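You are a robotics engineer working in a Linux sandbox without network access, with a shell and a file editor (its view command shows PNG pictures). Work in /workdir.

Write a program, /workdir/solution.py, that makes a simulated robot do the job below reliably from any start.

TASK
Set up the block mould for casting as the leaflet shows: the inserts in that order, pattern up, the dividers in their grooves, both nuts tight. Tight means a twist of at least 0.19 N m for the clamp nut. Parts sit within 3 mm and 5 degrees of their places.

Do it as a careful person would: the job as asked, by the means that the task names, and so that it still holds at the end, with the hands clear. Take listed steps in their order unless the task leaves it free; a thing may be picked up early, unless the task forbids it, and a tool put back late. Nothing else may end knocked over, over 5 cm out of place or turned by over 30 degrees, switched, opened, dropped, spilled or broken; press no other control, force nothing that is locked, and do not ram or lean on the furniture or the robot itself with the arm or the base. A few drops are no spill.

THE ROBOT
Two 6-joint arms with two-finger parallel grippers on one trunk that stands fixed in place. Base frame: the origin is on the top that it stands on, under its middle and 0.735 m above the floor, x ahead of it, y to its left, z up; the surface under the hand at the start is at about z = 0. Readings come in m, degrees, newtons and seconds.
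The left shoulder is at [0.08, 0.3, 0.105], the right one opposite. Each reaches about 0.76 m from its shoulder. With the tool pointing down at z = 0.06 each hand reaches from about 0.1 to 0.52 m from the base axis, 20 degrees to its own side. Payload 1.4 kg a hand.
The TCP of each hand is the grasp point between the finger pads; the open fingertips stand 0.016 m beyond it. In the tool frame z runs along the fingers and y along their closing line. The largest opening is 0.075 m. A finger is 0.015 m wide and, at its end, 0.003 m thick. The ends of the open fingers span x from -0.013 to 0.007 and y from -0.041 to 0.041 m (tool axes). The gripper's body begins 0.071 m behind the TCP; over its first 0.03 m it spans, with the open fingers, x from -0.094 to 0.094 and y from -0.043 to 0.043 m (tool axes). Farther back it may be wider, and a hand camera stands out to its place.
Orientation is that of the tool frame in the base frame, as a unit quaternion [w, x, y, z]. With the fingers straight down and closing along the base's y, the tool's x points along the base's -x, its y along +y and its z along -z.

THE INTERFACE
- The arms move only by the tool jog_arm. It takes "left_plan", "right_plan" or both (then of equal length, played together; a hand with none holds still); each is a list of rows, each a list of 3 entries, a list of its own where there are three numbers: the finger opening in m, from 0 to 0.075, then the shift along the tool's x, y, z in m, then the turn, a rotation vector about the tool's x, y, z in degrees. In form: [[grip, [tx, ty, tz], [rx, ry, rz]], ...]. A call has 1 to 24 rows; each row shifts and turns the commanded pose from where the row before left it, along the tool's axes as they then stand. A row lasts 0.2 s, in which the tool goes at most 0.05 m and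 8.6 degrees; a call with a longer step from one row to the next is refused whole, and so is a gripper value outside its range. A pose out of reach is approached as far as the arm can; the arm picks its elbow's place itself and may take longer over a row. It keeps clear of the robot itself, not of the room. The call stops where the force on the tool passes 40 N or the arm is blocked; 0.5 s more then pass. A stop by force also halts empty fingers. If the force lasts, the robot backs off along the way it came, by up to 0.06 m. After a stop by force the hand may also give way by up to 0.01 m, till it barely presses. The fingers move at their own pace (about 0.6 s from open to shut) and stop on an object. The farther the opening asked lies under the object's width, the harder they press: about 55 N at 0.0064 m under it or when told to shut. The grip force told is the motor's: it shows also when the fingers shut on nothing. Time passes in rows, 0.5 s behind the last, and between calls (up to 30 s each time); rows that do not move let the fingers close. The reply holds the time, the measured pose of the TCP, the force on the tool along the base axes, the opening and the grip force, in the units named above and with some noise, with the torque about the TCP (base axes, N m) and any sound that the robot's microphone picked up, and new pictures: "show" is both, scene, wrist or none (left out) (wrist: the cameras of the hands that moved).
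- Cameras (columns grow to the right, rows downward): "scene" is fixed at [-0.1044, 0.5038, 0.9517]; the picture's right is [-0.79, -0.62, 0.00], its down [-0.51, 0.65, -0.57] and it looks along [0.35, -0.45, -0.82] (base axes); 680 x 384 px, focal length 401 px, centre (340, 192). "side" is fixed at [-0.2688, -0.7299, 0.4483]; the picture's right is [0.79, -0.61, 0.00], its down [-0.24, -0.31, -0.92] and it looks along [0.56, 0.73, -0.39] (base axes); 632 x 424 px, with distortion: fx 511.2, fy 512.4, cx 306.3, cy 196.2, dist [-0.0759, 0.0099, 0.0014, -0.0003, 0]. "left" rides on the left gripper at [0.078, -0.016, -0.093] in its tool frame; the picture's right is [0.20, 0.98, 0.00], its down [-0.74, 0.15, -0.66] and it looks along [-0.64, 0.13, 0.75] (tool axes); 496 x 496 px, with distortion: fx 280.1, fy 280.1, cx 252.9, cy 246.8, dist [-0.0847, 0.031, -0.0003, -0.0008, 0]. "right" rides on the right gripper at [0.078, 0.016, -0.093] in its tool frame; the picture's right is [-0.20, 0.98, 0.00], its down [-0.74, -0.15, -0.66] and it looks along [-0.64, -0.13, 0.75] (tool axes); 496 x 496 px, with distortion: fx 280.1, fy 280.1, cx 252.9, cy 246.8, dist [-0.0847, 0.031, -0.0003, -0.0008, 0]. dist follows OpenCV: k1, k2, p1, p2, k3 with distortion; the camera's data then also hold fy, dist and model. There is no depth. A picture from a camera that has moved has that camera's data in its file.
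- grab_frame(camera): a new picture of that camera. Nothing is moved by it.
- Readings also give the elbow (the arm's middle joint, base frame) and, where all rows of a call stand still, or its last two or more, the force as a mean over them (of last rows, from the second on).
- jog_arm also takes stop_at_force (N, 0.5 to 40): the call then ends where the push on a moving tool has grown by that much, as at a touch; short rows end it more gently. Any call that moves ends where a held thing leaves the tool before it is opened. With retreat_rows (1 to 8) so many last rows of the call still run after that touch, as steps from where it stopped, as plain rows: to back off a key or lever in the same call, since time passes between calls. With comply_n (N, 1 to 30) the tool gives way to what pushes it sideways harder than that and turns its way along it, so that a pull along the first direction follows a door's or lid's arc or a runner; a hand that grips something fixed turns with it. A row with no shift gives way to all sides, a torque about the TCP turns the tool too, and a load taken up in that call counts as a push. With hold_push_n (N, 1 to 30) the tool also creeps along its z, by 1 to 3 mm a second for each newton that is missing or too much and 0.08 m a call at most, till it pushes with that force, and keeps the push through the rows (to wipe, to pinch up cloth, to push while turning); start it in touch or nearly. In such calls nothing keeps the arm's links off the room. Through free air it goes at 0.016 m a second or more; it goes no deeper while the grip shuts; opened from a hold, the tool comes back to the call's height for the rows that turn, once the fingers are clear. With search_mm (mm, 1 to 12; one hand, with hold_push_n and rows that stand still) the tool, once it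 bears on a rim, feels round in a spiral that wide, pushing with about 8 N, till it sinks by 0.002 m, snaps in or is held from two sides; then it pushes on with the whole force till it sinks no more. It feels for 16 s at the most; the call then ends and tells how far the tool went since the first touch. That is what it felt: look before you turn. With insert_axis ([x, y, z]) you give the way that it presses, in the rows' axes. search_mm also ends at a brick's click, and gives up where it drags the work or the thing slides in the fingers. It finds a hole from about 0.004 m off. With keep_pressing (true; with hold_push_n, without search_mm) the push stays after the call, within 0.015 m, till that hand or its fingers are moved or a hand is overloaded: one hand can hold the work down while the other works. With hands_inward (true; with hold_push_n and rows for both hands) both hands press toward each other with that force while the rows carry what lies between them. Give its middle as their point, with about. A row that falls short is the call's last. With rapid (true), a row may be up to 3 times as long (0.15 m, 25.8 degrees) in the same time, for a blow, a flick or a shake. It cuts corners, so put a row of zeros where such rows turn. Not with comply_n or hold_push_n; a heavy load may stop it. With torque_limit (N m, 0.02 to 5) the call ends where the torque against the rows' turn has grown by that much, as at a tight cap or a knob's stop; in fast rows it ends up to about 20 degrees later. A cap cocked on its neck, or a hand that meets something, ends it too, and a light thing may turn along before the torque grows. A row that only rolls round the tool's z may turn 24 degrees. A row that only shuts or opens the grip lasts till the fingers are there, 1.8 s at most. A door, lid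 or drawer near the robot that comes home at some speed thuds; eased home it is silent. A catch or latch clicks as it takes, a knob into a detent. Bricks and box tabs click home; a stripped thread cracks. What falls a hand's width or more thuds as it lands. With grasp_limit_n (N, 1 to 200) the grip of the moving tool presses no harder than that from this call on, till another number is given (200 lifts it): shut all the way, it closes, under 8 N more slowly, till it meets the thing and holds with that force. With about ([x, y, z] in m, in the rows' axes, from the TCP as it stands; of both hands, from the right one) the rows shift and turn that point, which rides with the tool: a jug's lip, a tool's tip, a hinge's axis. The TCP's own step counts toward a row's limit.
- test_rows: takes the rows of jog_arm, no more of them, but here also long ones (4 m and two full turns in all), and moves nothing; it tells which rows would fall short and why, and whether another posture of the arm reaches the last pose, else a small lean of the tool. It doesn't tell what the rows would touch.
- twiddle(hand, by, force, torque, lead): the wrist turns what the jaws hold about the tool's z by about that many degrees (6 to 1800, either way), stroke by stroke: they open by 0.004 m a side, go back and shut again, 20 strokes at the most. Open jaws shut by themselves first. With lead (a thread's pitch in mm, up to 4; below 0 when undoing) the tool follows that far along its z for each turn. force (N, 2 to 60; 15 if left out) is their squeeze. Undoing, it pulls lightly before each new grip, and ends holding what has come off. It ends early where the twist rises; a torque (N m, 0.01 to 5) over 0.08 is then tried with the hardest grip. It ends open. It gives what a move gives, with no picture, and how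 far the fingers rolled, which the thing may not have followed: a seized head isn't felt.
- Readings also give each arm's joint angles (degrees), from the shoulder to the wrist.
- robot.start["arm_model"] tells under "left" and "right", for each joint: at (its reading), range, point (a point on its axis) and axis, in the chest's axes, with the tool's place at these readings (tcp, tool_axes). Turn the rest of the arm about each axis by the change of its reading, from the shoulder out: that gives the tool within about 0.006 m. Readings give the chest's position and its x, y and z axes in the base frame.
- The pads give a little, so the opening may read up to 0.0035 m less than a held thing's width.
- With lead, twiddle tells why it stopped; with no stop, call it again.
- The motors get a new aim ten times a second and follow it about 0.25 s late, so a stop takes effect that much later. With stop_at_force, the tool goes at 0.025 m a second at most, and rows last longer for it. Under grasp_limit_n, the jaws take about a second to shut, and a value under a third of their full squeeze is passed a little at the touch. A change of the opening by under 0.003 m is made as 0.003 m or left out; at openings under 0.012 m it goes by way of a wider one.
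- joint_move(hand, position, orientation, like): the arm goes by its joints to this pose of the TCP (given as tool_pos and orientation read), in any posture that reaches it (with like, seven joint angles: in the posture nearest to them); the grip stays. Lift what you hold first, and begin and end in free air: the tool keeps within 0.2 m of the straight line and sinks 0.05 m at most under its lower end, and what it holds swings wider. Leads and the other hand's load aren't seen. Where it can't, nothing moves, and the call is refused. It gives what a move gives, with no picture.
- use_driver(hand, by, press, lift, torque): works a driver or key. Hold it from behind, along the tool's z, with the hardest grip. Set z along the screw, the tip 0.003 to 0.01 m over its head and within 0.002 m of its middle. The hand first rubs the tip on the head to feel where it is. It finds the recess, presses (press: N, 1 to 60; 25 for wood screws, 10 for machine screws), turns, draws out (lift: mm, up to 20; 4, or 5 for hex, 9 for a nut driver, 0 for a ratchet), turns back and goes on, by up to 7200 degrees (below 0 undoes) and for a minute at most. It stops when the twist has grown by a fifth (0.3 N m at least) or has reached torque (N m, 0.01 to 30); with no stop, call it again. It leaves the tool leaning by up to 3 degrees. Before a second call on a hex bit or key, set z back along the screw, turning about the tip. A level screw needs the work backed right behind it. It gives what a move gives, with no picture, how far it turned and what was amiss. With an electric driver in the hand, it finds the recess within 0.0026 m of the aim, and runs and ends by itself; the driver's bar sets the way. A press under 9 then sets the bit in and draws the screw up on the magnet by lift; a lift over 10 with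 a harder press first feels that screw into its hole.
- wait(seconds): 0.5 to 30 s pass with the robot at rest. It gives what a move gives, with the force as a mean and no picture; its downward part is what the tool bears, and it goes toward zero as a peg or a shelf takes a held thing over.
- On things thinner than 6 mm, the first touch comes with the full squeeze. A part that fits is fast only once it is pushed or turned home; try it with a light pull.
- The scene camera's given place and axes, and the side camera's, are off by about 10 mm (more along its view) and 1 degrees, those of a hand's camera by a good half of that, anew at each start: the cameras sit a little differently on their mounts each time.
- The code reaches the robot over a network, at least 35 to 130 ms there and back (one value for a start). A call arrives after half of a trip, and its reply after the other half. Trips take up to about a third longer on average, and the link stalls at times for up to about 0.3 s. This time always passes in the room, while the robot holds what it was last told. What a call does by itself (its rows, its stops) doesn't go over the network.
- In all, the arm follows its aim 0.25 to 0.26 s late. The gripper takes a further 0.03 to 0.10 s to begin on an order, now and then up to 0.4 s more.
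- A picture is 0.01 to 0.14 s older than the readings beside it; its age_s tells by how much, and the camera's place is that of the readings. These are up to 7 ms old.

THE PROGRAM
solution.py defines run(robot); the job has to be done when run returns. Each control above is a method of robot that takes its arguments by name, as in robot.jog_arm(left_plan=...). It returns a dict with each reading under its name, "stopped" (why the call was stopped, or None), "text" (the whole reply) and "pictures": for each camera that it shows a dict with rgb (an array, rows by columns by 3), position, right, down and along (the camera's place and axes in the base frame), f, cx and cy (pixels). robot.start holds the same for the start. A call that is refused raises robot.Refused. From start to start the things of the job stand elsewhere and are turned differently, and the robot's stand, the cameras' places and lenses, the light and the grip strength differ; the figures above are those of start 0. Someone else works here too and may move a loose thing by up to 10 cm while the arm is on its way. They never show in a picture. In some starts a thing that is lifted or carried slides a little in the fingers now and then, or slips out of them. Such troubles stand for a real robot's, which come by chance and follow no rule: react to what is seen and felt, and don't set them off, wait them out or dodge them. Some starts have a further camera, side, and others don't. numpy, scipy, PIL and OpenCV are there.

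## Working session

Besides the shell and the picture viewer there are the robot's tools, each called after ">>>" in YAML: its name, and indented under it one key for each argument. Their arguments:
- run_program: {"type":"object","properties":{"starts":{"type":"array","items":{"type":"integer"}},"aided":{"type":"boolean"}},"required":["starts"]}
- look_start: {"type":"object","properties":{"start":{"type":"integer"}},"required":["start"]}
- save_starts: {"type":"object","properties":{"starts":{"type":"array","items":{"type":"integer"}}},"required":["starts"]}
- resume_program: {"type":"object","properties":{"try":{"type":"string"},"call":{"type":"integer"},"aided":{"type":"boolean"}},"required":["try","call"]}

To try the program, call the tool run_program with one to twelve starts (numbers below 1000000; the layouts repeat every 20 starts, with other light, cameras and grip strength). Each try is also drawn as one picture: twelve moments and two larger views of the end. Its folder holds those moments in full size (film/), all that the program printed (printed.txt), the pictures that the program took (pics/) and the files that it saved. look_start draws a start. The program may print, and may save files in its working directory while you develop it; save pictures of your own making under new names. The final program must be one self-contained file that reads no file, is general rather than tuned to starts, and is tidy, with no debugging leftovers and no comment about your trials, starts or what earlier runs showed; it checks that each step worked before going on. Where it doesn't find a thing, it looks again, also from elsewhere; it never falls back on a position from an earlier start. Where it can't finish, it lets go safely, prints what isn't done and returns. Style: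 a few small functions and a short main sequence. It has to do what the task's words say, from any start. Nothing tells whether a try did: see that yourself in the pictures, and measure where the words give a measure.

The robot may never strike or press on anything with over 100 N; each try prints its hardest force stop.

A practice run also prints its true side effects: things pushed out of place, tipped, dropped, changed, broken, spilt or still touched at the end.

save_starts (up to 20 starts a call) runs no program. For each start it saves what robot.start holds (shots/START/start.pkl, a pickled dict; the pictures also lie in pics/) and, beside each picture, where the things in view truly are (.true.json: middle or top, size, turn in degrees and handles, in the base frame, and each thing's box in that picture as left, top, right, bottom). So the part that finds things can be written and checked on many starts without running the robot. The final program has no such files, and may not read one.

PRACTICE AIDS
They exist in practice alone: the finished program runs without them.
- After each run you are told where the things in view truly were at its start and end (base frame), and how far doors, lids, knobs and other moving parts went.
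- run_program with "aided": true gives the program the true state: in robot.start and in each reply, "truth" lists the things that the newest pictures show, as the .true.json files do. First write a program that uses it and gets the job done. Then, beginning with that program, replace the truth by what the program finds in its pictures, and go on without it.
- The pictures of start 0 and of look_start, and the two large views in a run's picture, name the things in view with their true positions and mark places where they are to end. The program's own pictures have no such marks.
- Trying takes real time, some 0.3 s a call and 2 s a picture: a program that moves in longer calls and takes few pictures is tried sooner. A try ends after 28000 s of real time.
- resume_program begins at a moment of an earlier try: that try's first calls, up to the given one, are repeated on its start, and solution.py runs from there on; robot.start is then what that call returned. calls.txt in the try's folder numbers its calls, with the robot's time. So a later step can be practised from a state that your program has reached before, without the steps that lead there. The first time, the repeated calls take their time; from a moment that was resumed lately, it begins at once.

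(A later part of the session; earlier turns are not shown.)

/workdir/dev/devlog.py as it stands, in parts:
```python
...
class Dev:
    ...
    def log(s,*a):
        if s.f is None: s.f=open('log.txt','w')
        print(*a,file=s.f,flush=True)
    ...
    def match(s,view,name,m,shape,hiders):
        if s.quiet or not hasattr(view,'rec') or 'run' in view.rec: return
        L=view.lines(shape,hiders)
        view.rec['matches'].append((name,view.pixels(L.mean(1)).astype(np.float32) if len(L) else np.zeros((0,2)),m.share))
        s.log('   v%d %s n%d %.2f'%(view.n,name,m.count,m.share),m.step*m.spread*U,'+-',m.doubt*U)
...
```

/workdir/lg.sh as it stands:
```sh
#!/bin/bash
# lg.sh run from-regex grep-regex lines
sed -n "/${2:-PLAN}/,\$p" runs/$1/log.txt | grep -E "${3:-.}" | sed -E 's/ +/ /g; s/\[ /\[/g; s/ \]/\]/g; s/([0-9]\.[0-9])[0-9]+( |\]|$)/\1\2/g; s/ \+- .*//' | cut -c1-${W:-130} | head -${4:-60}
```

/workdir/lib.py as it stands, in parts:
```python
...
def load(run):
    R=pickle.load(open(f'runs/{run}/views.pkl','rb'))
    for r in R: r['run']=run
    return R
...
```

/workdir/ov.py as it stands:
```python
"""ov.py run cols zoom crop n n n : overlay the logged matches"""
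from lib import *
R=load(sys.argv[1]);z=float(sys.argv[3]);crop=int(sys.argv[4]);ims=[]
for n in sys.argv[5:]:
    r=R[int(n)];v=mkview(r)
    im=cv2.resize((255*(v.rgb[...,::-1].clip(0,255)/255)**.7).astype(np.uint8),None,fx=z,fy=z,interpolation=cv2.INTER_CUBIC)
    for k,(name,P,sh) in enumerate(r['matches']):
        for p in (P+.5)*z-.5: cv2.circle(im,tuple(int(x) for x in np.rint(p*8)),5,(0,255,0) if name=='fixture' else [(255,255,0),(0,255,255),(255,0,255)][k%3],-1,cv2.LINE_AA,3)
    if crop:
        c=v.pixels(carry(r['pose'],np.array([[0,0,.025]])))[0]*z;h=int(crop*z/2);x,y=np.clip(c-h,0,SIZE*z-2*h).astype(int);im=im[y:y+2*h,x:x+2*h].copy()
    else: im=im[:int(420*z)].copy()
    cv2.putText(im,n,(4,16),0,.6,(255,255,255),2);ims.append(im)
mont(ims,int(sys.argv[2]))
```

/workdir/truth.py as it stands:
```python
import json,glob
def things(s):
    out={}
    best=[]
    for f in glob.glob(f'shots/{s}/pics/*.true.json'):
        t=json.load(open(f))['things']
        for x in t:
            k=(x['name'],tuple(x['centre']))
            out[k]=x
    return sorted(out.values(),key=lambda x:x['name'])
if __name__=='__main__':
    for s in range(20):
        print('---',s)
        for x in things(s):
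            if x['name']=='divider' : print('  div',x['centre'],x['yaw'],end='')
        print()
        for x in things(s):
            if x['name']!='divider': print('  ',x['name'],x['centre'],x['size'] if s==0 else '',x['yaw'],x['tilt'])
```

```bash
cd /workdir; W=140 ./lg.sh 025_start11 "CHECKPOINT 3" "rail|pick|inspect|held|slide|TROUBLE" 60
```

```text
PLAN rail False left [-2. 0.7 37. 127.2 127.2 -0.] [269.5 75.2 9.5 0. 0. 2.7]
 slide 17 0.4 0.6
 v75 rail n164 0.6 [2.1 -1.0 -0.1 0.3 0.3 -1.5]
 v75 rail n219 0.5 [11.6 -42.6 0.1 -0.2 -0.6 -0.0]
 v75 rail n275 0.8 [-8.1 7.8 -5.2 0.0 -0.0 1.2]
 v75 rail n171 0.6 [3.8 0.5 -6.8 -1.8 0.9 0.9]
 v75 rail n165 0.5 [2.4 -4.7 -6.7 -1.4 1.0 -3.8]
 v75 rail n87 0.5 [7.3 1.7 -7.0 -1.1 1.7 -2.9]
 v75 rail n50 0.4 [3.2 -1.0 -3.6 -1. 0.6 -1.6]
 v75 rail n145 0.8 [-9.4 6.5 -5.9 0.3 -1.3 -4.6]
 slide -6 0.5 0.4
 v75 rail n68 0.5 [-6.5 -3.2 -10.3 -1.2 -0.3 0.9]
 v75 rail n157 0.5 [0.3 4.0 -0.1 -1.0 -0.0 0.8]
 inspect v75 fit 0.6 [0.6] [11.8 -42.6 0.2 -0.2 -0.6 -0.0]
 slide -29 0.4 0.4
 v76 rail n140 0.4 [6.4 -0.3 0.7 -0.1 -0.0 2.3]
 pick v76 fit 0.4 tilt 1 TRUE [-12. -48.4 -1.8] tilt 0 dyaw -2.0
TROUBLE the rail is not where it was TRUE [-12. -48.4 -1.8] tilt 0 dyaw -2.0
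 v78 rail n275 0.9 [-11.3 -5.3 -6.3 0.3 -0.1 -0.6]
 slide -7 0.4 0.4
 v78 rail n92 0.4 [-2.8 -6.7 0.1 0.6 -0.3 -0.1]
 v78 rail n177 0.7 [2.4 7.0 -6.3 -0.0 0.3 2.3]
 v78 rail n114 0.5 [4.3 -0.8 -3.1 -2.3 -0.8 4.4]
 seen v78 rail 0.9 0.7 tilt 0 0 TRUE [0.9 -4.5 5.8] tilt 0 dyaw -0.0
PLAN rail False left [-2. -2.0 37.7 -122.0 -122.0 -10.6] [306.4 136.0 9.5 0. 0. -27.2]
 v79 rail n234 0.8 [1. -2.6 -4.5 -0.2 0.2 -0.5]
 v79 rail n235 0.8 [1.0 -2.6 -4.5 -0.2 0.1 -0.4]
 v79 rail n104 0.7 [7.3 -0.2 -5.5 0.4 1.7 -0.9]
 v79 rail n31 0.3 [-0.3 -5.8 0.4 0.4 -0.0 0.7]
 slide 29 0.6 0.9
 v79 rail n176 0.9 [-1.2 0.1 1.3 0.6 0.8 0.5]
 v79 rail n59 0.4 [-3.8 -6.1 -6.1 -1.0 0.0 -1.5]
 v79 rail n233 0.8 [-3.1 5.4 -3.9 0.1 0.2 -0.7]
 slide -7 0.3 0.3
 v79 rail n67 0.3 [-0.2 -0.2 -0.0 0.1 1.2 0.2]
 v79 rail n165 0.5 [0.8 -1.7 -5.6 -0.7 1.7 -4.4]
 slide 8 0.4 0.4
 v79 rail n98 0.4 [-0.2 0.3 -0.7 1.8 0.6 0.6]
 v79 rail n152 0.6 [-0. 1.4 -0.3 -0.4 -0.0 0.0]
 inspect v79 fit 0.8 [0.8 0.7] [1. -2.7 -4.5 -0.2 0.1 -0.4]
 v80 rail n224 0.8 [0.2 -0.7 -0.4 -0.1 0.1 0.0]
 pick v80 fit 0.8 tilt 0 TRUE [1.1 -1. 3.8] tilt 0 dyaw 0.4
 v81 rail n158 0.9 [0.1 -0.1 -0.6 -0.3 -0.1 0.0]
 v81 rail n158 0.9 [0.1 -0.1 -0.6 -0.3 -0.1 0.0]
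 held fit 0.8 0.8 v81 0 [0.4 -0.2 -2.7 -0.3 -0.2 0.0] TRUE [1.8 -1.7 2.] tilt 0 dyaw 0.6
 v82 rail n149 0.5 [-10.0 -8.1 -2.6 0.4 -0.7 -3.8]
 v82 rail n144 0.4 [2.1 -2.7 3.3 -0.4 0.2 -2.2]
 v82 rail n146 0.4 [4.1 -2.1 3.3 -0.4 0.1 -2.5]
 slide -20 0.4 0.6
 v82 rail n201 0.6 [-0.1 -0.9 0.7 -1.8 -0.7 2.]
 seen v82 rail 0.6 0.5 tilt 2 0 TRUE [-31. -45.8 5.7] tilt 0 dyaw 0.3
 slide -6 0.6 0.6
 v82 rail n220 0.6 [0.1 -0.2 0.0 -0.0 -0.3 -0.0]
 v82 rail n216 0.8 [11.8 -4.5 -1.2 -0.0 1.4 -0.2]
 seen v82 rail 0.9 0.7 tilt 1 1 TRUE [-1.1 0.3 0.8] tilt 0 dyaw 0.1
 slide 26 0.3 0.2
 v82 rail n55 0.3 [-2.8 -1.6 0.8 0.1 0.1 0.4]
 slide 6 0.3 0.2
 v82 rail n46 0.3 [1.6 -1.5 -0.8 1.1 0.2 3.1]
 slide 13 0.2 0.3
```

```bash
cd /workdir; W=140 ./lg.sh 025_start11 "seen v82" "seen|PLAN|pick|inspect|held|TROUBLE|RESULT" 50; python3 ov.py 025_start11 3 1.0 0 75 76 82 83 84 85
```

```text
 seen v82 rail 0.6 0.5 tilt 2 0 TRUE [-31. -45.8 5.7] tilt 0 dyaw 0.3
 seen v82 rail 0.9 0.7 tilt 1 1 TRUE [-1.1 0.3 0.8] tilt 0 dyaw 0.1
PLAN rail True right [-2. -9.7 36.5 -107.2 107.2 33.8] [433.8 -97.2 21.5 0. 0. 2.7]
 inspect v83 fit 0.7 [0.7] [-3.4 6.8 2.4 1.1 -0.8 -0.0]
 pick v84 fit 0.6 tilt 3 TRUE [-29.5 -54.2 -5.6] tilt 0 dyaw 2.6
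 held fit 0.6 0.7 v85 0 [0.9 0.0 0.2 -0.4 3.5 -0.2] TRUE [-29.5 -53. -4.4] tilt 2 dyaw 1.1
 held fit 0.6 0.5 v86 1 [2.9 -0.2 -0.1 -0.8 1.5 -0.4] TRUE [0.6 -56.7 1.3] tilt 3 dyaw 0.5
 held fit 0.6 0.5 v87 1 [3.3 -0.2 0.0 -0.7 1.7 -0.4] TRUE [0.1 -56.6 4.] tilt 1 dyaw 0.0
 held fit 0.6 0.5 v88 1 [2.3 -0.2 0.1 -1. 1.7 -0.4] TRUE [0.6 -57.5 2.6] tilt 2 dyaw -0.2
 held fit 0.6 0.5 v89 1 [3.1 -0.2 0.3 -0.7 1.7 -0.4] TRUE [0.9 -56.8 2.7] tilt 2 dyaw 0.1
 held fit 0.6 0.5 v90 1 [3.4 -0.2 0.1 -0.6 1.7 -0.3] TRUE [0.2 -55.9 2.3] tilt 2 dyaw 0.6
 held fit 0.6 0.5 v91 1 [3.5 -0.2 0.2 -0.5 1.8 -0.3] TRUE [0.2 -55.9 2.5] tilt 2 dyaw 0.6
 held fit 0.6 0.5 v92 1 [4. -0.1 -0.7 -0.4 1.9 -0.3] TRUE [0.3 -55.3 2.8] tilt 2 dyaw -0.1
 held fit 0.6 0.5 v93 1 [3.8 -0.1 -0.2 -0.4 1.8 -0.3] TRUE [0.5 -55.2 2.3] tilt 3 dyaw -0.0
 held fit 0.6 0.5 v94 1 [3.7 -0.2 -0.0 -0.5 1.8 -0.2] TRUE [0.5 -55.4 2.5] tilt 3 dyaw 0.0
 held fit 0.6 0.5 v95 1 [3.9 -0.1 -0.5 -0.4 1.7 -0.2] TRUE [1.4 -55.6 2.4] tilt 2 dyaw 0.7
 held fit 0.6 0.5 v96 1 [3.9 -0.1 -0.3 -0.4 1.7 -0.2] TRUE [0.3 -55.7 2.6] tilt 2 dyaw -0.1
 held fit 0.6 0.5 v97 1 [4.1 -0.2 -0.5 -0.2 1.8 -0.1] TRUE [0.4 -55.5 2.3] tilt 2 dyaw 0.4
 held fit 0.5 0.5 v98 1 [3.8 -0.4 -0.9 -0.3 1.4 0.] TRUE [0.2 -55.6 1.6] tilt 2 dyaw 0.5
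 held fit 0.6 0.5 v99 1 [3.8 -0.2 0.0 -0.4 1.7 -0.2] TRUE [0.9 -55.7 3.3] tilt 2 dyaw 0.8
 held fit 0.6 0.5 v100 1 [4.2 -0.1 -0.9 -0.1 1.8 -0.1] TRUE [0.6 -55.4 2.2] tilt 2 dyaw 0.2
 held fit 0.6 0.5 v101 1 [4.4 -0.1 -1.0 -0.1 1.8 -0.1] TRUE [0.6 -55.3 2.2] tilt 2 dyaw 0.2
 held fit 0.6 0.5 v102 1 [4.2 -0.2 -0.7 -0.2 1.7 -0.1] TRUE [0.3 -55.2 3.] tilt 2 dyaw 0.9
 held fit 0.6 0.5 v103 1 [4.3 -0.1 -0.6 -0.2 1.8 -0.1] TRUE [1. -55.4 2.8] tilt 2 dyaw 0.9
 held fit 0.6 0.5 v104 1 [4.2 -0.2 -0.6 -0.1 1.7 -0.1] TRUE [0. -54.8 3.1] tilt 2 dyaw 0.3
 held fit 0.6 0.5 v105 1 [4.2 -0.1 -0.2 -0.1 1.7 -0.1] TRUE [0.2 -56. 2.5] tilt 2 dyaw 0.3
 held fit 0.6 0.5 v106 1 [4.3 -0.1 -0.3 -0.1 1.7 -0.1] TRUE [0.2 -54.9 2.4] tilt 2 dyaw 0.3
 held fit 0.6 0.5 v107 1 [4.0 -0.1 0.2 -0.2 1.7 -0.2] TRUE [1.1 -56. 3.5] tilt 2 dyaw 0.8
 held fit 0.5 0.5 v108 1 [3.9 -0.3 -0.2 -0.2 1.5 0.0] TRUE [0.2 -55.8 3.2] tilt 2 dyaw 0.1
 held fit 0.6 0.6 v109 1 [3.8 -0.3 -0.3 -0.2 1.4 0.0] TRUE [1.2 -55.5 2.4] tilt 2 dyaw 0.7
TROUBLE the rail does not go in TRUE [1.2 -55.5 2.4] tilt 2 dyaw 0.7
 seen v111 rail 0.9 0.7 tilt 1 0 TRUE [0. 0.1 -0.6] tilt 0 dyaw 0.4
 seen v111 rail 0.8 0.7 tilt 1 1 TRUE [-0.7 0.2 0.] tilt 0 dyaw 0.2
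PLAN rail True right [-2. -6.4 37.4 -115.8 115.8 21.4] [433.8 -97.2 21.5 0. 0. 2.7]
 inspect v112 fit 0.8 [0.7] [-2.7 2.0 2.5 0.8 0.8 -0.1]
 pick v113 fit 0.8 tilt 1 TRUE [0.9 -3.9 -3.8] tilt 0 dyaw 0.5
 held fit 0.8 0.8 v114 0 [0.6 0.2 0.7 0.2 -0.0 -0.1] TRUE [0.3 -2.6 -3.1] tilt 1 dyaw 0.4
 held fit 0.8 0.8 v115 1 [0.5 0.2 0.4 -0.0 0.0 0.0] TRUE [2.5 -1. 4.3] tilt 2 dyaw 0.5
 held fit 0.8 0.8 v116 1 [0.5 0.2 0.6 0.3 0.0 -0.1] TRUE [0.8 -0.7 1.9] tilt 2 dyaw -0.3
 held fit 0.8 0.8 v117 1 [0.4 0.2 0.6 0.3 0.0 -0.1] TRUE [0.8 -0.3 2.1] tilt 1 dyaw 0.1
 held fit 0.8 0.8 v118 1 [0.4 0.2 0.6 0.3 0.0 -0.1] TRUE [1.3 -0.5 2.3] tilt 1 dyaw 0.2
RESULT rail v119 0.7 0.7 proud 1.5 [2.0 -0.2 -2.7 -2.0 -2.0 -0.4] TRUE [1. -0. 0.5] tilt 0 dyaw 0.0
PLAN rail True left [-2. -6.4 37.4 -115.8 115.8 21.4] [357.9 -100.8 21.5 -0. -0. -177.2]
 inspect v120 fit 0.9 [0.9 0.8] [1.0 2.2 -2.6 -0.7 -0.2 0.2]
 pick v121 fit 0.9 tilt 1 TRUE [-0.8 3.3 0.4] tilt 0 dyaw 0.1
 held fit 0.8 0.4 v122 1 [-0.5 -0.1 -0.3 0.5 0.1 -0.3] TRUE [0. 3.1 -0.5] tilt 0 dyaw 0.2
 held fit 0.8 0.5 v123 1 [-0.4 -0.1 -0.4 0.3 0.2 -0.2] TRUE [0.2 0.3 1.6] tilt 1 dyaw 0.3
 held fit 0.8 0.8 v124 1 [-0.5 -0.1 -0.2 0.2 0.1 -0.2] TRUE [0.8 0.8 1.8] tilt 1 dyaw 0.2
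 held fit 0.8 0.8 v125 1 [-0.5 -0.1 -0.4 0.2 0.2 -0.2] TRUE [0.6 0.2 1.5] tilt 1 dyaw -0.0
 held fit 0.8 0.9 v126 1 [-0.5 -0.1 -0.3 0.2 0.3 -0.1] TRUE [0.4 0.1 1.7] tilt 1 dyaw 0.1
```

View /workdir/v/a.png

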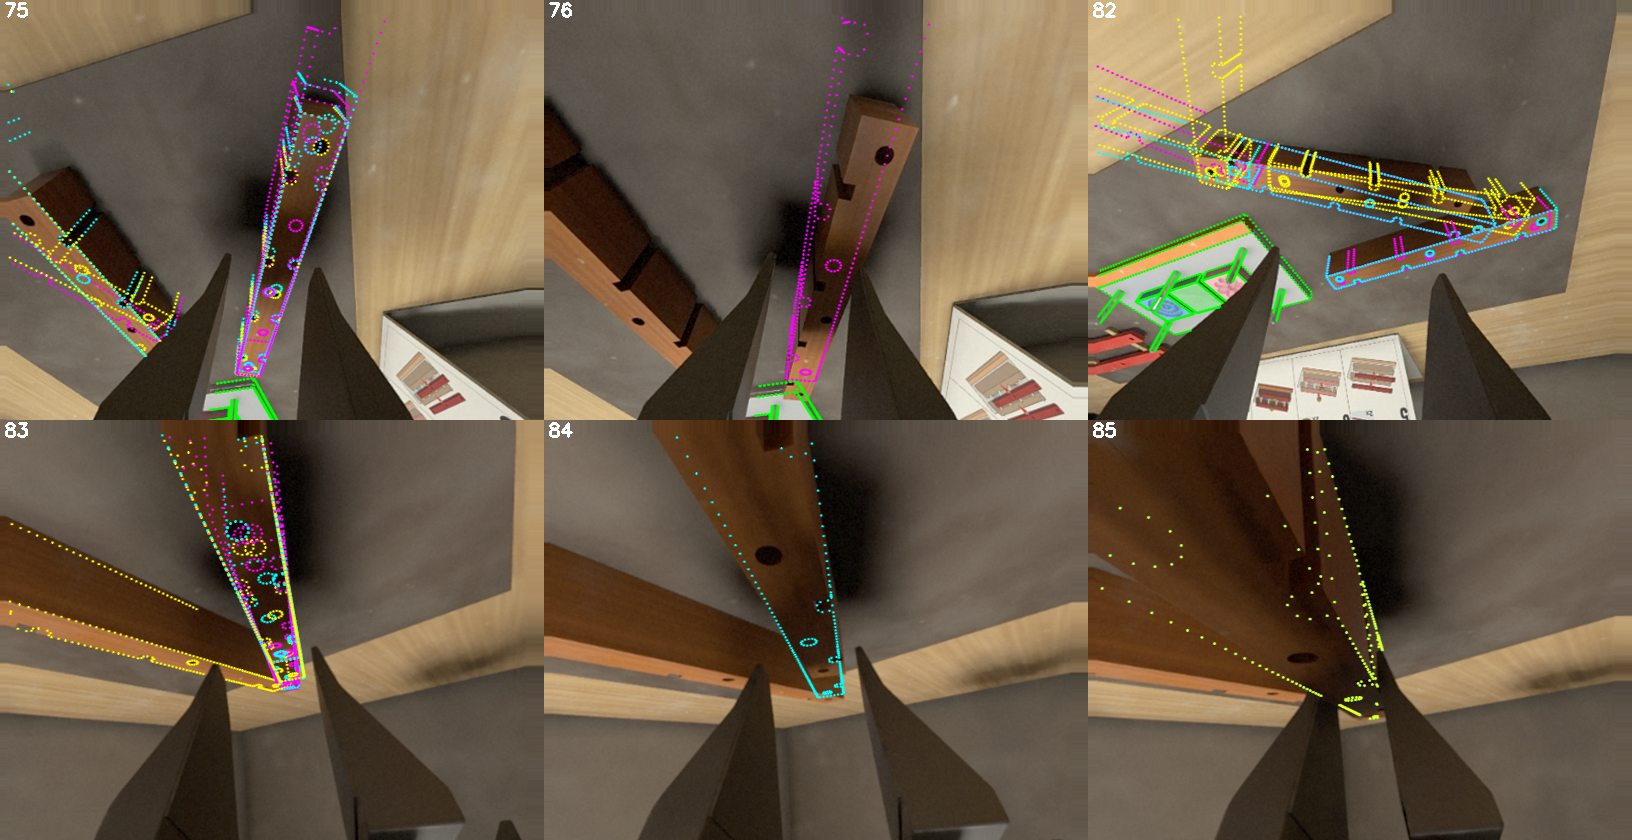

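```bash
cd /workdir; cat > st.py <<'E'
import re,glob,sys,collections,numpy as np
D=collections.defaultdict(list)
for f in sorted(sum((glob.glob(f'runs/{p}_start*/log.txt') for p in sys.argv[1:]),[])):
    k=None;ins=None
    for l in open(f):
        if l.startswith('PLAN'): k=l.split()[1];k='insert' if k in('flower','ring','pyramid') else k
        m=re.match(r'\s+inspect v\d+ fit ([\d.]+)',l)
        if m: ins=float(m[1])
        m=re.match(r'\s+pick v(\d+) fit ([\d.]+) tilt (\d+) TRUE \[(.*?)\]',l)
        if m:
            e=np.array(m[4].split(),float);D[k].append((float(m[2]),ins,np.linalg.norm(e[:2]),f[5:-8],m[1]))
for k,v in D.items():
    v.sort();print(k,len(v),'median',v[len(v)//2][0]);print('  ',' | '.join('%.2f %.2f e%.0f %s v%s'%x for x in v[:9]));print('   bad:',' | '.join('%.2f %.2f e%.0f %s v%s'%x for x in v if x[2]>12))
E
python3 st.py 02[0-5]; grep -A3 -B12 "TROUBLE the nut is not" runs/025_start7/log.txt | sed -E 's/ +/ /g; s/ \+- .*//' | grep -E "inspect|pick|TROUBLE|seen|PLAN"| cut -c1-150
```

```text
insert 51 median 0.9
   0.11 0.78 e65 020_start6 v29 | 0.55 0.55 e5 025_start11 v40 | 0.55 0.57 e16 025_start8 v42 | 0.64 0.72 e2 025_start12 v28 | 0.65 0.67 e4 025_start2 v102 | 0.71 0.82 e0 020_start7 v47 | 0.72 0.66 e12 025_start6 v43 | 0.72 0.77 e1 020_start6 v32 | 0.73 0.81 e5 025_start12 v55
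   bad: 0.11 0.78 e65 020_start6 v29 | 0.55 0.57 e16 025_start8 v42 | 0.72 0.66 e12 025_start6 v43
rail 30 median 0.85
   0.47 0.66 e50 025_start11 v76 | 0.60 0.63 e4 025_start6 v62 | 0.66 0.77 e62 025_start11 v84 | 0.75 0.75 e5 025_start1 v62 | 0.75 0.81 e3 020_start7 v56 | 0.76 0.76 e5 020_start8 v50 | 0.77 0.80 e3 025_start6 v54 | 0.78 0.78 e3 025_start7 v59 | 0.79 0.77 e6 025_start8 v49
   bad: 0.47 0.66 e50 025_start11 v76 | 0.66 0.77 e62 025_start11 v84
divider 55 median 0.81
   0.38 0.53 e24 025_start16 v122 | 0.46 0.50 e33 025_start16 v112 | 0.48 0.53 e32 025_start16 v131 | 0.49 0.57 e26 025_start6 v110 | 0.49 0.63 e26 025_start6 v117 | 0.50 0.55 e26 025_start16 v117 | 0.57 0.71 e2 025_start2 v129 | 0.61 0.66 e2 025_start2 v133 | 0.69 0.73 e3 025_start14 v76
   bad: 0.38 0.53 e24 025_start16 v122 | 0.46 0.50 e33 025_start16 v112 | 0.48 0.53 e32 025_start16 v131 | 0.49 0.57 e26 025_start6 v110 | 0.49 0.63 e26 025_start6 v117 | 0.50 0.55 e26 025_start16 v117
clamp 18 median 0.86
   0.74 0.75 e2 025_start15 v123 | 0.76 0.79 e4 025_start11 v167 | 0.78 0.76 e20 025_start1 v103 | 0.81 0.85 e1 025_start15 v117 | 0.85 0.85 e2 025_start12 v127 | 0.85 0.87 e1 020_start8 v103 | 0.85 0.88 e4 025_start11 v160 | 0.86 0.88 e2 025_start7 v110 | 0.86 0.88 e3 025_start2 v164
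   bad: 0.78 0.76 e20 025_start1 v103
nut 12 median 0.74
   0.53 0.62 e6 025_start7 v124 | 0.58 0.58 e5 025_start2 v180 | 0.64 0.76 e1 025_start8 v114 | 0.71 0.74 e2 025_start8 v118 | 0.71 0.75 e5 025_start8 v110 | 0.73 0.74 e3 025_start15 v130 | 0.74 0.81 e8 020_start0 v150 | 0.79 0.86 e3 025_start1 v120 | 0.80 0.85 e5 025_start11 v174
   bad: 
PLAN nut True left [ -0. -2.33 20.54 -110.4 -110.4 -29.58] [371.81 151.69 69.5 0. 0. 175.91]
 inspect v117 fit 0.33 [] [ 0.28 -6.05 -3.28 -4.7 -1.3 0. ]
TROUBLE the nut is not where it was TRUE [5.2 4.5 0.5] tilt 0
 seen v119 nut 0.84 0.76 tilt 1 0 TRUE [4.3 7.5 1.7] tilt 0
PLAN nut True left [ -2.02 -1.17 20.54 -161.14 -43.18 -43.18] [ 371.81 151.69 69.5 -0. -0. -124.09]
 inspect v120 fit 0.36 [] [ 1.03 -8.77 -3.56 -5.4 1.44 0. ]
TROUBLE the nut is not where it was TRUE [4.3 7.5 0.7] tilt 0
```

```bash
cd /workdir; for s in 2 15; do grep -B8 "TROUBLE the fingers met" runs/025_start$s/log.txt | sed -E 's/ +/ /g; s/ \+- .*//' | cut -c1-170; echo; done; for s in 1 2 11 12; do grep -B5 "TROUBLE a pose" runs/025_start$s/log.txt | sed -E 's/ +/ /g; s/ \+- .*//' | cut -c1-150; echo; done
```

```text
 v128 fixture n144 0.63 [-3.21 -0.74 -2.92 0.35 0.41 -0.32]
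 v128 divider n82 0.70 [-1.96 0.67 -1.09 -0.13 0.06 -1.77]
 v128 divider n84 0.71 [-2.67 0.73 -0.7 -0.09 0.18 -1.79]
 inspect v128 fit 0.71 [] [-2.74 0.7 -0.7 -0.09 0.18 -1.79]
 v129 divider n53 0.57 [ 1.77 1.21 -0.62 0.2 0.21 1.58]
 pick v129 fit 0.57 tilt 0 TRUE [ 1.3 -2.1 0.3] tilt 0 dyaw 0.2
 settle 9.8 [ 4.25 -6.54 -5.32 -0.56 0.19 -0.63] lag [ 0.59 -0.41 -0.18 0.52 0.03 0.39]
 settle 6.16 [ 1.29 -5.07 -2.83 -0.38 0.21 -0.34] lag [ 0.99 -0.51 -0.34 0.71 0.09 0.68]
TROUBLE the fingers met something TRUE [ 1.3 -2.1 0.3] tilt 0 dyaw 0.2

 v49 ring insert n113 0.78 [ 8.78 -0.44 0.62 0.56 1.25 -1.17]
 v49 ring insert n92 0.70 [-0.16 -9.46 1.93 -5.83 0.07 -1.41]
 inspect v49 fit 0.84 [0.83] [ 0.63 5.06 0.04 4.29 -2.74 -0.46]
 v50 fixture n195 0.58 [ 0.06 1.38 0.74 0.02 -0.13 0.06]
 v50 ring insert n116 0.80 [ 0.47 -0.15 0.07 -0.39 -0.3 -0.11]
 pick v50 fit 0.78 tilt 1 TRUE [ 0.2 0. -1.4] tilt 0 dyaw 0.3
 settle 9.61 [-7.65 4.59 2.23 0.4 0.38 0.79] lag [-0.58 0.24 -0.06 -0.21 0.22 -0.27]
 settle 5.6 [-4.61 2.43 1.39 0.28 0.29 0.31] lag [-0.88 0.4 -0.12 -0.35 0.37 -0.46]
TROUBLE the fingers met something TRUE [ 0.2 0. -1.4] tilt 0 dyaw 0.3

 v116 nut n40 0.55 [-0.89 -2.25 -1.86 -7.29 -1.86 -1.49]
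 v116 nut n46 0.62 [-1.02 0.63 0.24 -1.9 1.91 0.14]
 v116 nut n58 0.66 [ 3.29 -2.89 -2.09 -4.81 9.36 -0.38]
 v116 nut n54 0.60 [ 4.52 0.59 -5.53 1.97 7.89 -0.31]
 inspect v116 fit 0.52 [] [ 0.83 6.86 4.04 -3.53 0.06 -0. ]
TROUBLE a pose is out of reach TRUE [-2.2 6.7 -4.8] tilt 0

 v75 fixture n210 0.73 [-3.27 -2.4 -0.41 0.08 0.03 0.09]
 v75 flower insert n93 0.81 [ 0.03 -0. -0.07 0.12 0.65 -0.39]
 v75 flower insert n94 0.82 [ 0.04 -0.01 -0.08 0.12 0.67 -0.37]
 held fit 0.68 0.69 v75 1 [ 0.08 -0. -0.03 0.12 0.76 -0.39] TRUE [-0.3 -0.3 -0.4] tilt 5 dyaw 0.8
 off [ 2.12 -2.17 -3.8 -0.13 -0.09 -0.03] 3.5338411378803674
TROUBLE a pose is out of reach TRUE [-0.3 -0.3 -0.4] tilt 5 dyaw 0.8

 v32 flower insert n70 0.49 [-4.97 -2.38 0.87 4. -4.23 -0.5 ]
 v32 flower insert n74 0.51 [-1.71 6.07 -0.02 -6.81 -4.16 -3.37]
 v32 flower insert n79 0.57 [ 5.96 1.13 0.31 -3.61 6.77 -3.06]
 v32 flower insert n75 0.52 [-1.67 -4.29 -1.58 6.42 4.12 -4.4 ]
 inspect v32 fit 0.76 [] [ 6.71 4.27 2.31 -3.61 -0.74 -0.21]
TROUBLE a pose is out of reach TRUE [ -1.6 -10.2 -4.8] tilt 16 dyaw 1.5

 v38 pyramid insert n48 0.48 [ -1.94 2.53 0.61 -25.13 5.19 1.25]
 v38 pyramid insert n55 0.54 [ 4.16 4.85 1.06 4.93 21.47 -8.02]
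 v38 pyramid insert n44 0.58 [ 2.89 -0.8 1.14 23.37 -3.79 -12.04]
 v38 pyramid insert n69 0.58 [ -1.76 -6.08 2.66 -4.07 -20.15 -5.45]
 inspect v38 fit 0.72 [] [ 3.02 -9.09 -2.14 9.68 3.37 -1.96]
TROUBLE a pose is out of reach TRUE [ 2.7 -0.7 -7. ] tilt 14 dyaw 3.1
```

```bash
cd /workdir; grep -E "settle|PLAN|TROUBLE|travel right|jog" runs/025_start15/log.txt | sed -E 's/ +/ /g' | sed -n '/PLAN ring/,$p' | cut -c1-130 | head -22; grep -n "joint_move" runs/025_start15/calls.txt | cut -c1-250 | head; grep -n "joint_move" runs/025_start2/calls.txt | cut -c1-250 | head; for s in 1 2 6 7 8 11 12 14 15 16; do echo $s $(grep -E "settle" runs/025_start$s/log.txt | awk '{print $2}' | sort -rn | head -5); done
```

```text
PLAN ring insert True right [ -0. -2.69 23.4 -123.66 123.66 7.56] [381.89 -91.69 17.5 0. 0. -0.03]
 travel right 1 clear 18 [ 39.62 -0.84 117.21 60.45 2.16 73.13]
 settle 9.61 [-7.65 4.59 2.23 0.4 0.38 0.79] lag [-0.58 0.24 -0.06 -0.21 0.22 -0.27]
 settle 5.6 [-4.61 2.43 1.39 0.28 0.29 0.31] lag [-0.88 0.4 -0.12 -0.35 0.37 -0.46]
TROUBLE the fingers met something TRUE [ 0.2 0. -1.4] tilt 0 dyaw 0.3
 travel right 1 clear 60 [36.28 9.82 72.58 82.94 -0.71 -2.88]
 travel right 1 clear 78 [42.28 -2.26 97.59 79.45 -0.51 -3.43]
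PLAN ring insert True right [ -2.69 0. 23.4 0. 173. 0. ] [381.89 -91.69 17.5 0. 0. 89.97]
 travel right 1 clear 24 [ 45.13 2.51 113.59 56.87 -3.95 -11.59]
 travel right 3 clear 26 [ 34.82 26.09 87.1 62.13 -6.52 -55.72]
 settle 1.86 [-1.25 -0. -3.59 -0.15 0.4 0.05] lag [-0.03 -0.12 -0.16 0.11 0.04 -0. ]
 settle 0.28 [ 0.3 0.1 -0.27 -0.07 0.16 0.04] lag [-0.02 -0.22 -0.03 0.01 0.05 0.03]
 settle 1.07 [-0.16 -0.92 -0.85 -0.11 0.06 0.11] lag [ 0.01 -0.21 -0.13 0.05 0.03 0.1 ]
 settle 0.82 [ 0.72 0.13 0.95 -0.1 0.07 0.14] lag [ 0.01 -0.31 0.1 -0.13 0.02 0.16]
 settle 0.57 [-0.11 0.5 -0.03 0.02 -0.09 0.12] lag [-0.02 -0.29 0.06 -0.09 -0. 0.17]
PLAN rail True left [ -2. 8.17 37.12 111.63 111.63 -27.83] [419.92 -35.71 21.5 0. 0. -0.03]
 travel right 3 clear 32 [-50.04 -6.99 93.62 78.75 -0.44 -0.33]
 settle 1.31 [-0.38 0.84 -0.89 0.02 0.01 -0.09] lag [-0.02 -0.06 -0.28 0.06 0.03 -0.06]
 settle 3.39 [-0.72 1.7 -6.66 0.7 0.77 0.26] lag [-0.05 -0.23 -0.54 0.09 0.07 0. ]
 settle 2.37 [-1.45 0.66 -3.36 0.62 0.31 0.04] lag [ 0.02 -0.28 -0.7 0.07 0.21 0.04]
 settle 1.21 [-0.51 0.37 -0.96 0.34 0.17 -0.14] lag [ 0.04 -0.41 -0.54 -0.13 0.26 -0.02]
 settle 0.74 [ 0.3 0.37 -0.93 0.11 -0.03 0.07] lag [ 0.03 -0.39 -0.64 -0.05 0.3 -0.01]
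1:1 0.8 s joint_move
3:3 4.1 s joint_move
61:61 111.1 s joint_move
77:77 130.6 s joint_move
148:148 233.6 s joint_move
1:1 0.8 s joint_move
3:3 3.9 s joint_move
191:191 244.3 s joint_move
280:280 361.5 s joint_move
442:442 641.9 s joint_move
1 4.82 4.32 4.25 4.21 3.28
2 9.8 6.58 6.16 5.29 4.68
6 11.28 4.95 4.83 3.61 3.33
7 5.66 3.75 3.69 3.58 2.82
8 5.05 4.88 4.17 4.01 3.96
11 4.7 4.37 4.21 3.96 3.6
12 6.78 5.22 4.34 4.21 3.3
14 3.25 2.6 2.35 2.14 2.11
15 9.61 6.93 5.6 4.36 4.17
16 1.96 1.84 1.74 1.65 1.61
```

```bash
cd /workdir; python3 -c "
import pickle;st=pickle.load(open('shots/0/start.pkl','rb'));print(st['arm_model']['right']['range'],st['arm_model']['right']['at'])"; grep -B12 "TROUBLE a pose" runs/025_start2/log.txt | grep -E "travel|settle"; grep -B22 "TROUBLE the pyramid insert cannot" runs/025_start14/log.txt | grep -E "seen|KNOWN" | head; grep -E "KNOWN pyr|^PLAN pyr|BEARINGS" runs/025_start14/log.txt; cat tplan.py; cat dev/p1.py
```

```text
[[-148.0, 173.0], [-88.0, 118.0], [0.0, 0.0], [2.0, 175.0], [-88.0, 88.0], [2.0, 178.0], [-118.0, 118.0]] [0.51, 26.05, 0.0, 73.63, 81.58, 89.25, -0.53]
   settle 0.5 [ 0.29 -0.22  0.41  0.19 -0.28 -0.04] lag [-0.02 -0.42  0.6  -0.56 -0.05  0.01]
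   settle 0.88 [ 0.15  0.55 -2.21 -0.14  0.08 -0.11] lag [-0.04 -0.61  0.76 -0.58 -0.08 -0.05]
  seen v36 pyramid insert 0.54 0.46 tilt 11 0 TRUE [1.8 4.7 3.3] tilt 12 dyaw 0.6
  seen v39 pyramid insert 0.82 0.79 tilt 11 0 TRUE [ 2.  -5.5  2.5] tilt 12 dyaw 0.4
BEARINGS left 5 True [-4.74  0.84 -0.97  0.66 -1.56 -4.14] [12.76 12.49  1.92] [ 0.04 -0.09]
BEARINGS right 4 True [-4.97  0.26  0.31  2.25  0.09 -2.59] [-26.79   8.68  -0.79] [ 0.01 -0.09]
KNOWN pyramid insert 0.75 tilt 11 TRUE [ 1.4 -9.8 -1.7] tilt 12 dyaw 0.8
PLAN pyramid insert False None None None
PLAN pyramid insert False None None None
PLAN pyramid insert False None None None
PLAN pyramid insert False left [  -0.    -23.26   25.15 -105.38 -105.38  -36.28] [ 272.34  411.31    9.5    -0.     -0.   -124.24]
PLAN pyramid insert True left [   2.69   -0.     23.4  -179.66    0.     10.99] [325.51  46.38  17.5    0.     0.   175.76]
from lib import *
exec(open('src/z_main.py').read())
from truth import things
DEV.log=lambda *a:None
def truth_cell(s,tr=None):
    class Rb: start=pickle.load(open('shots/%d/start.pkl'%s,'rb'))
    c=Cell(Rb);tr=tr or things(s)
    b=[t for t in tr if t['name']=='mould base'][0]['centre'];c.board=c.plate=shift(b[0],b[1],PLATE_TOP)
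    for t in tr:
        if t['name'] in KN:
            k=KN[t['name']];c.parts.append(Part(k,shift(*t['centre'])@turn('z',t['yaw']+(-90 if k is RAIL else 90))@(turn('y',t['tilt']) if k is NUT else np.eye(4))@inv(k.middle)))
    return c
if __name__=='__main__':
  for s in map(int,sys.argv[1:]):
    c=truth_cell(s);o=[];steps=list(STEPS);t0=time.time()
    while steps:
        k=steps[0][0];goals=c.plate@np.array([p for kk,p in steps if kk is k]);steps.pop(0)
        if not c.spare(k): o.append(k.name[:3]+':none');continue
        part=choose(c,k,goals);cost,arm,grasp,target=direct_move(c,part,goals[0]);w=''
        if arm is None:
            cost,arm,grasp,target=detour(c,part,goals[0])
            if arm is None: o.append(k.name[:3]+':FAIL');part.pose=goals[0];part.placed=True;continue
            w='%s%.0f>'%(arm.side[0],cost);part.pose=target if k is not NUT else shift(*target[:2,3],BOARD_TOP)
            cost,arm,grasp,target=direct_move(c,part,goals[0])
        o.append(k.name[:3]+':'+w+('%s%.0f'%(arm.side[0],cost) if arm else 'FAIL'));part.pose=goals[0];part.placed=True
        if k is NUT:
            part.placed=False;a,sw=best_sweep(c,part,goals[0]);part.placed=True;o[-1]+='(%s%d,%.0f)'%(a.side[0],len(sw)*8-8,180-tilt_of(sw[0]))
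    print(s,' '.join(o),'%.0fs'%(time.time()-t0),flush=True)
def run(robot):
    for run,ck in (('020_start8','ck412'),('020_start0','ck85'),('020_start7',None)):
        import glob
        c=DEV.restore(robot,'/workdir/runs/%s/%s.pkl'%(run,ck) if ck else sorted(glob.glob('/workdir/runs/%s/ck*.pkl'%run),key=len)[0]);c.phantoms=[];c.failures=[];c.attempt=None
        for a in c.arms: a.command=None
        for part in c.parts:
            if part.placed or min(norm(part.middle[:2]-f) for f in ([.06,.3],[.06,-.3],[0,0]))>.135: continue
            P0=part.pose;goal=c.plate@[p for k,p in STEPS if k is part.kind][0]
            for d in (0,-.01,-.02):
                arm=nearest_arm(c,part.middle);u=np.r_[part.middle[:2]-arm.stand,0];part.pose=shift(*u/norm(u)*d)@P0;part.pose=grounded(c,part)
                t0=time.time();m=direct_move(c,part,goal);w='direct'
                if m[1] is None: m=detour(c,part,goal);w='detour'
                DEV.log(run,part.kind.name,'r %.0f'%(1e3*norm(part.middle[:2]-arm.stand)),w,'%.1f'%m[0],m[1] and (m[1].side,m[1].solve(part.pose@m[2]).round()),'%.0fs'%(time.time()-t0),robot.calls)
            part.pose=P0
```

```bash
cd /workdir; python3 ov.py 025_start14 3 1.0 0 36 39 42 43 44 45; python3 -c "
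import pickle
for t in pickle.load(open('runs/025_start14/truth.pkl','rb')): print(t['name'],t['centre'],t['yaw'],t.get('tilt'))"
```

```text
flower insert [0.176, 0.491, 0.019] -179.0 0
pyramid insert [0.15, 0.338, 0.014] 93.0 12
ring insert [0.203, 0.051, 0.019] 122.0 0
grooved rail [0.316, 0.39, 0.029] 39.0 0
clamp bar [0.38, -0.24, 0.021] -91.0 0
grooved rail [0.497, 0.377, 0.029] 91.0 0
clamp bar [0.44, -0.24, 0.021] -89.0 0
divider [0.26, -0.155, 0.029] -90.0 0
divider [0.26, -0.2, 0.029] -90.0 0
divider [0.26, -0.245, 0.029] -90.0 0
divider [0.26, -0.29, 0.029] -90.0 0
clamp nut [0.201, -0.379, 0.017] 77.0 0
clamp nut [0.294, -0.399, 0.012] -42.0 46
mould base [0.33, 0.06, 0.045] -90.0 0
block mould work board [0.35, 0.06, 0.011] -90.0 0
leaflet [0.657, 0.094, 0.133] -90.0 0
```

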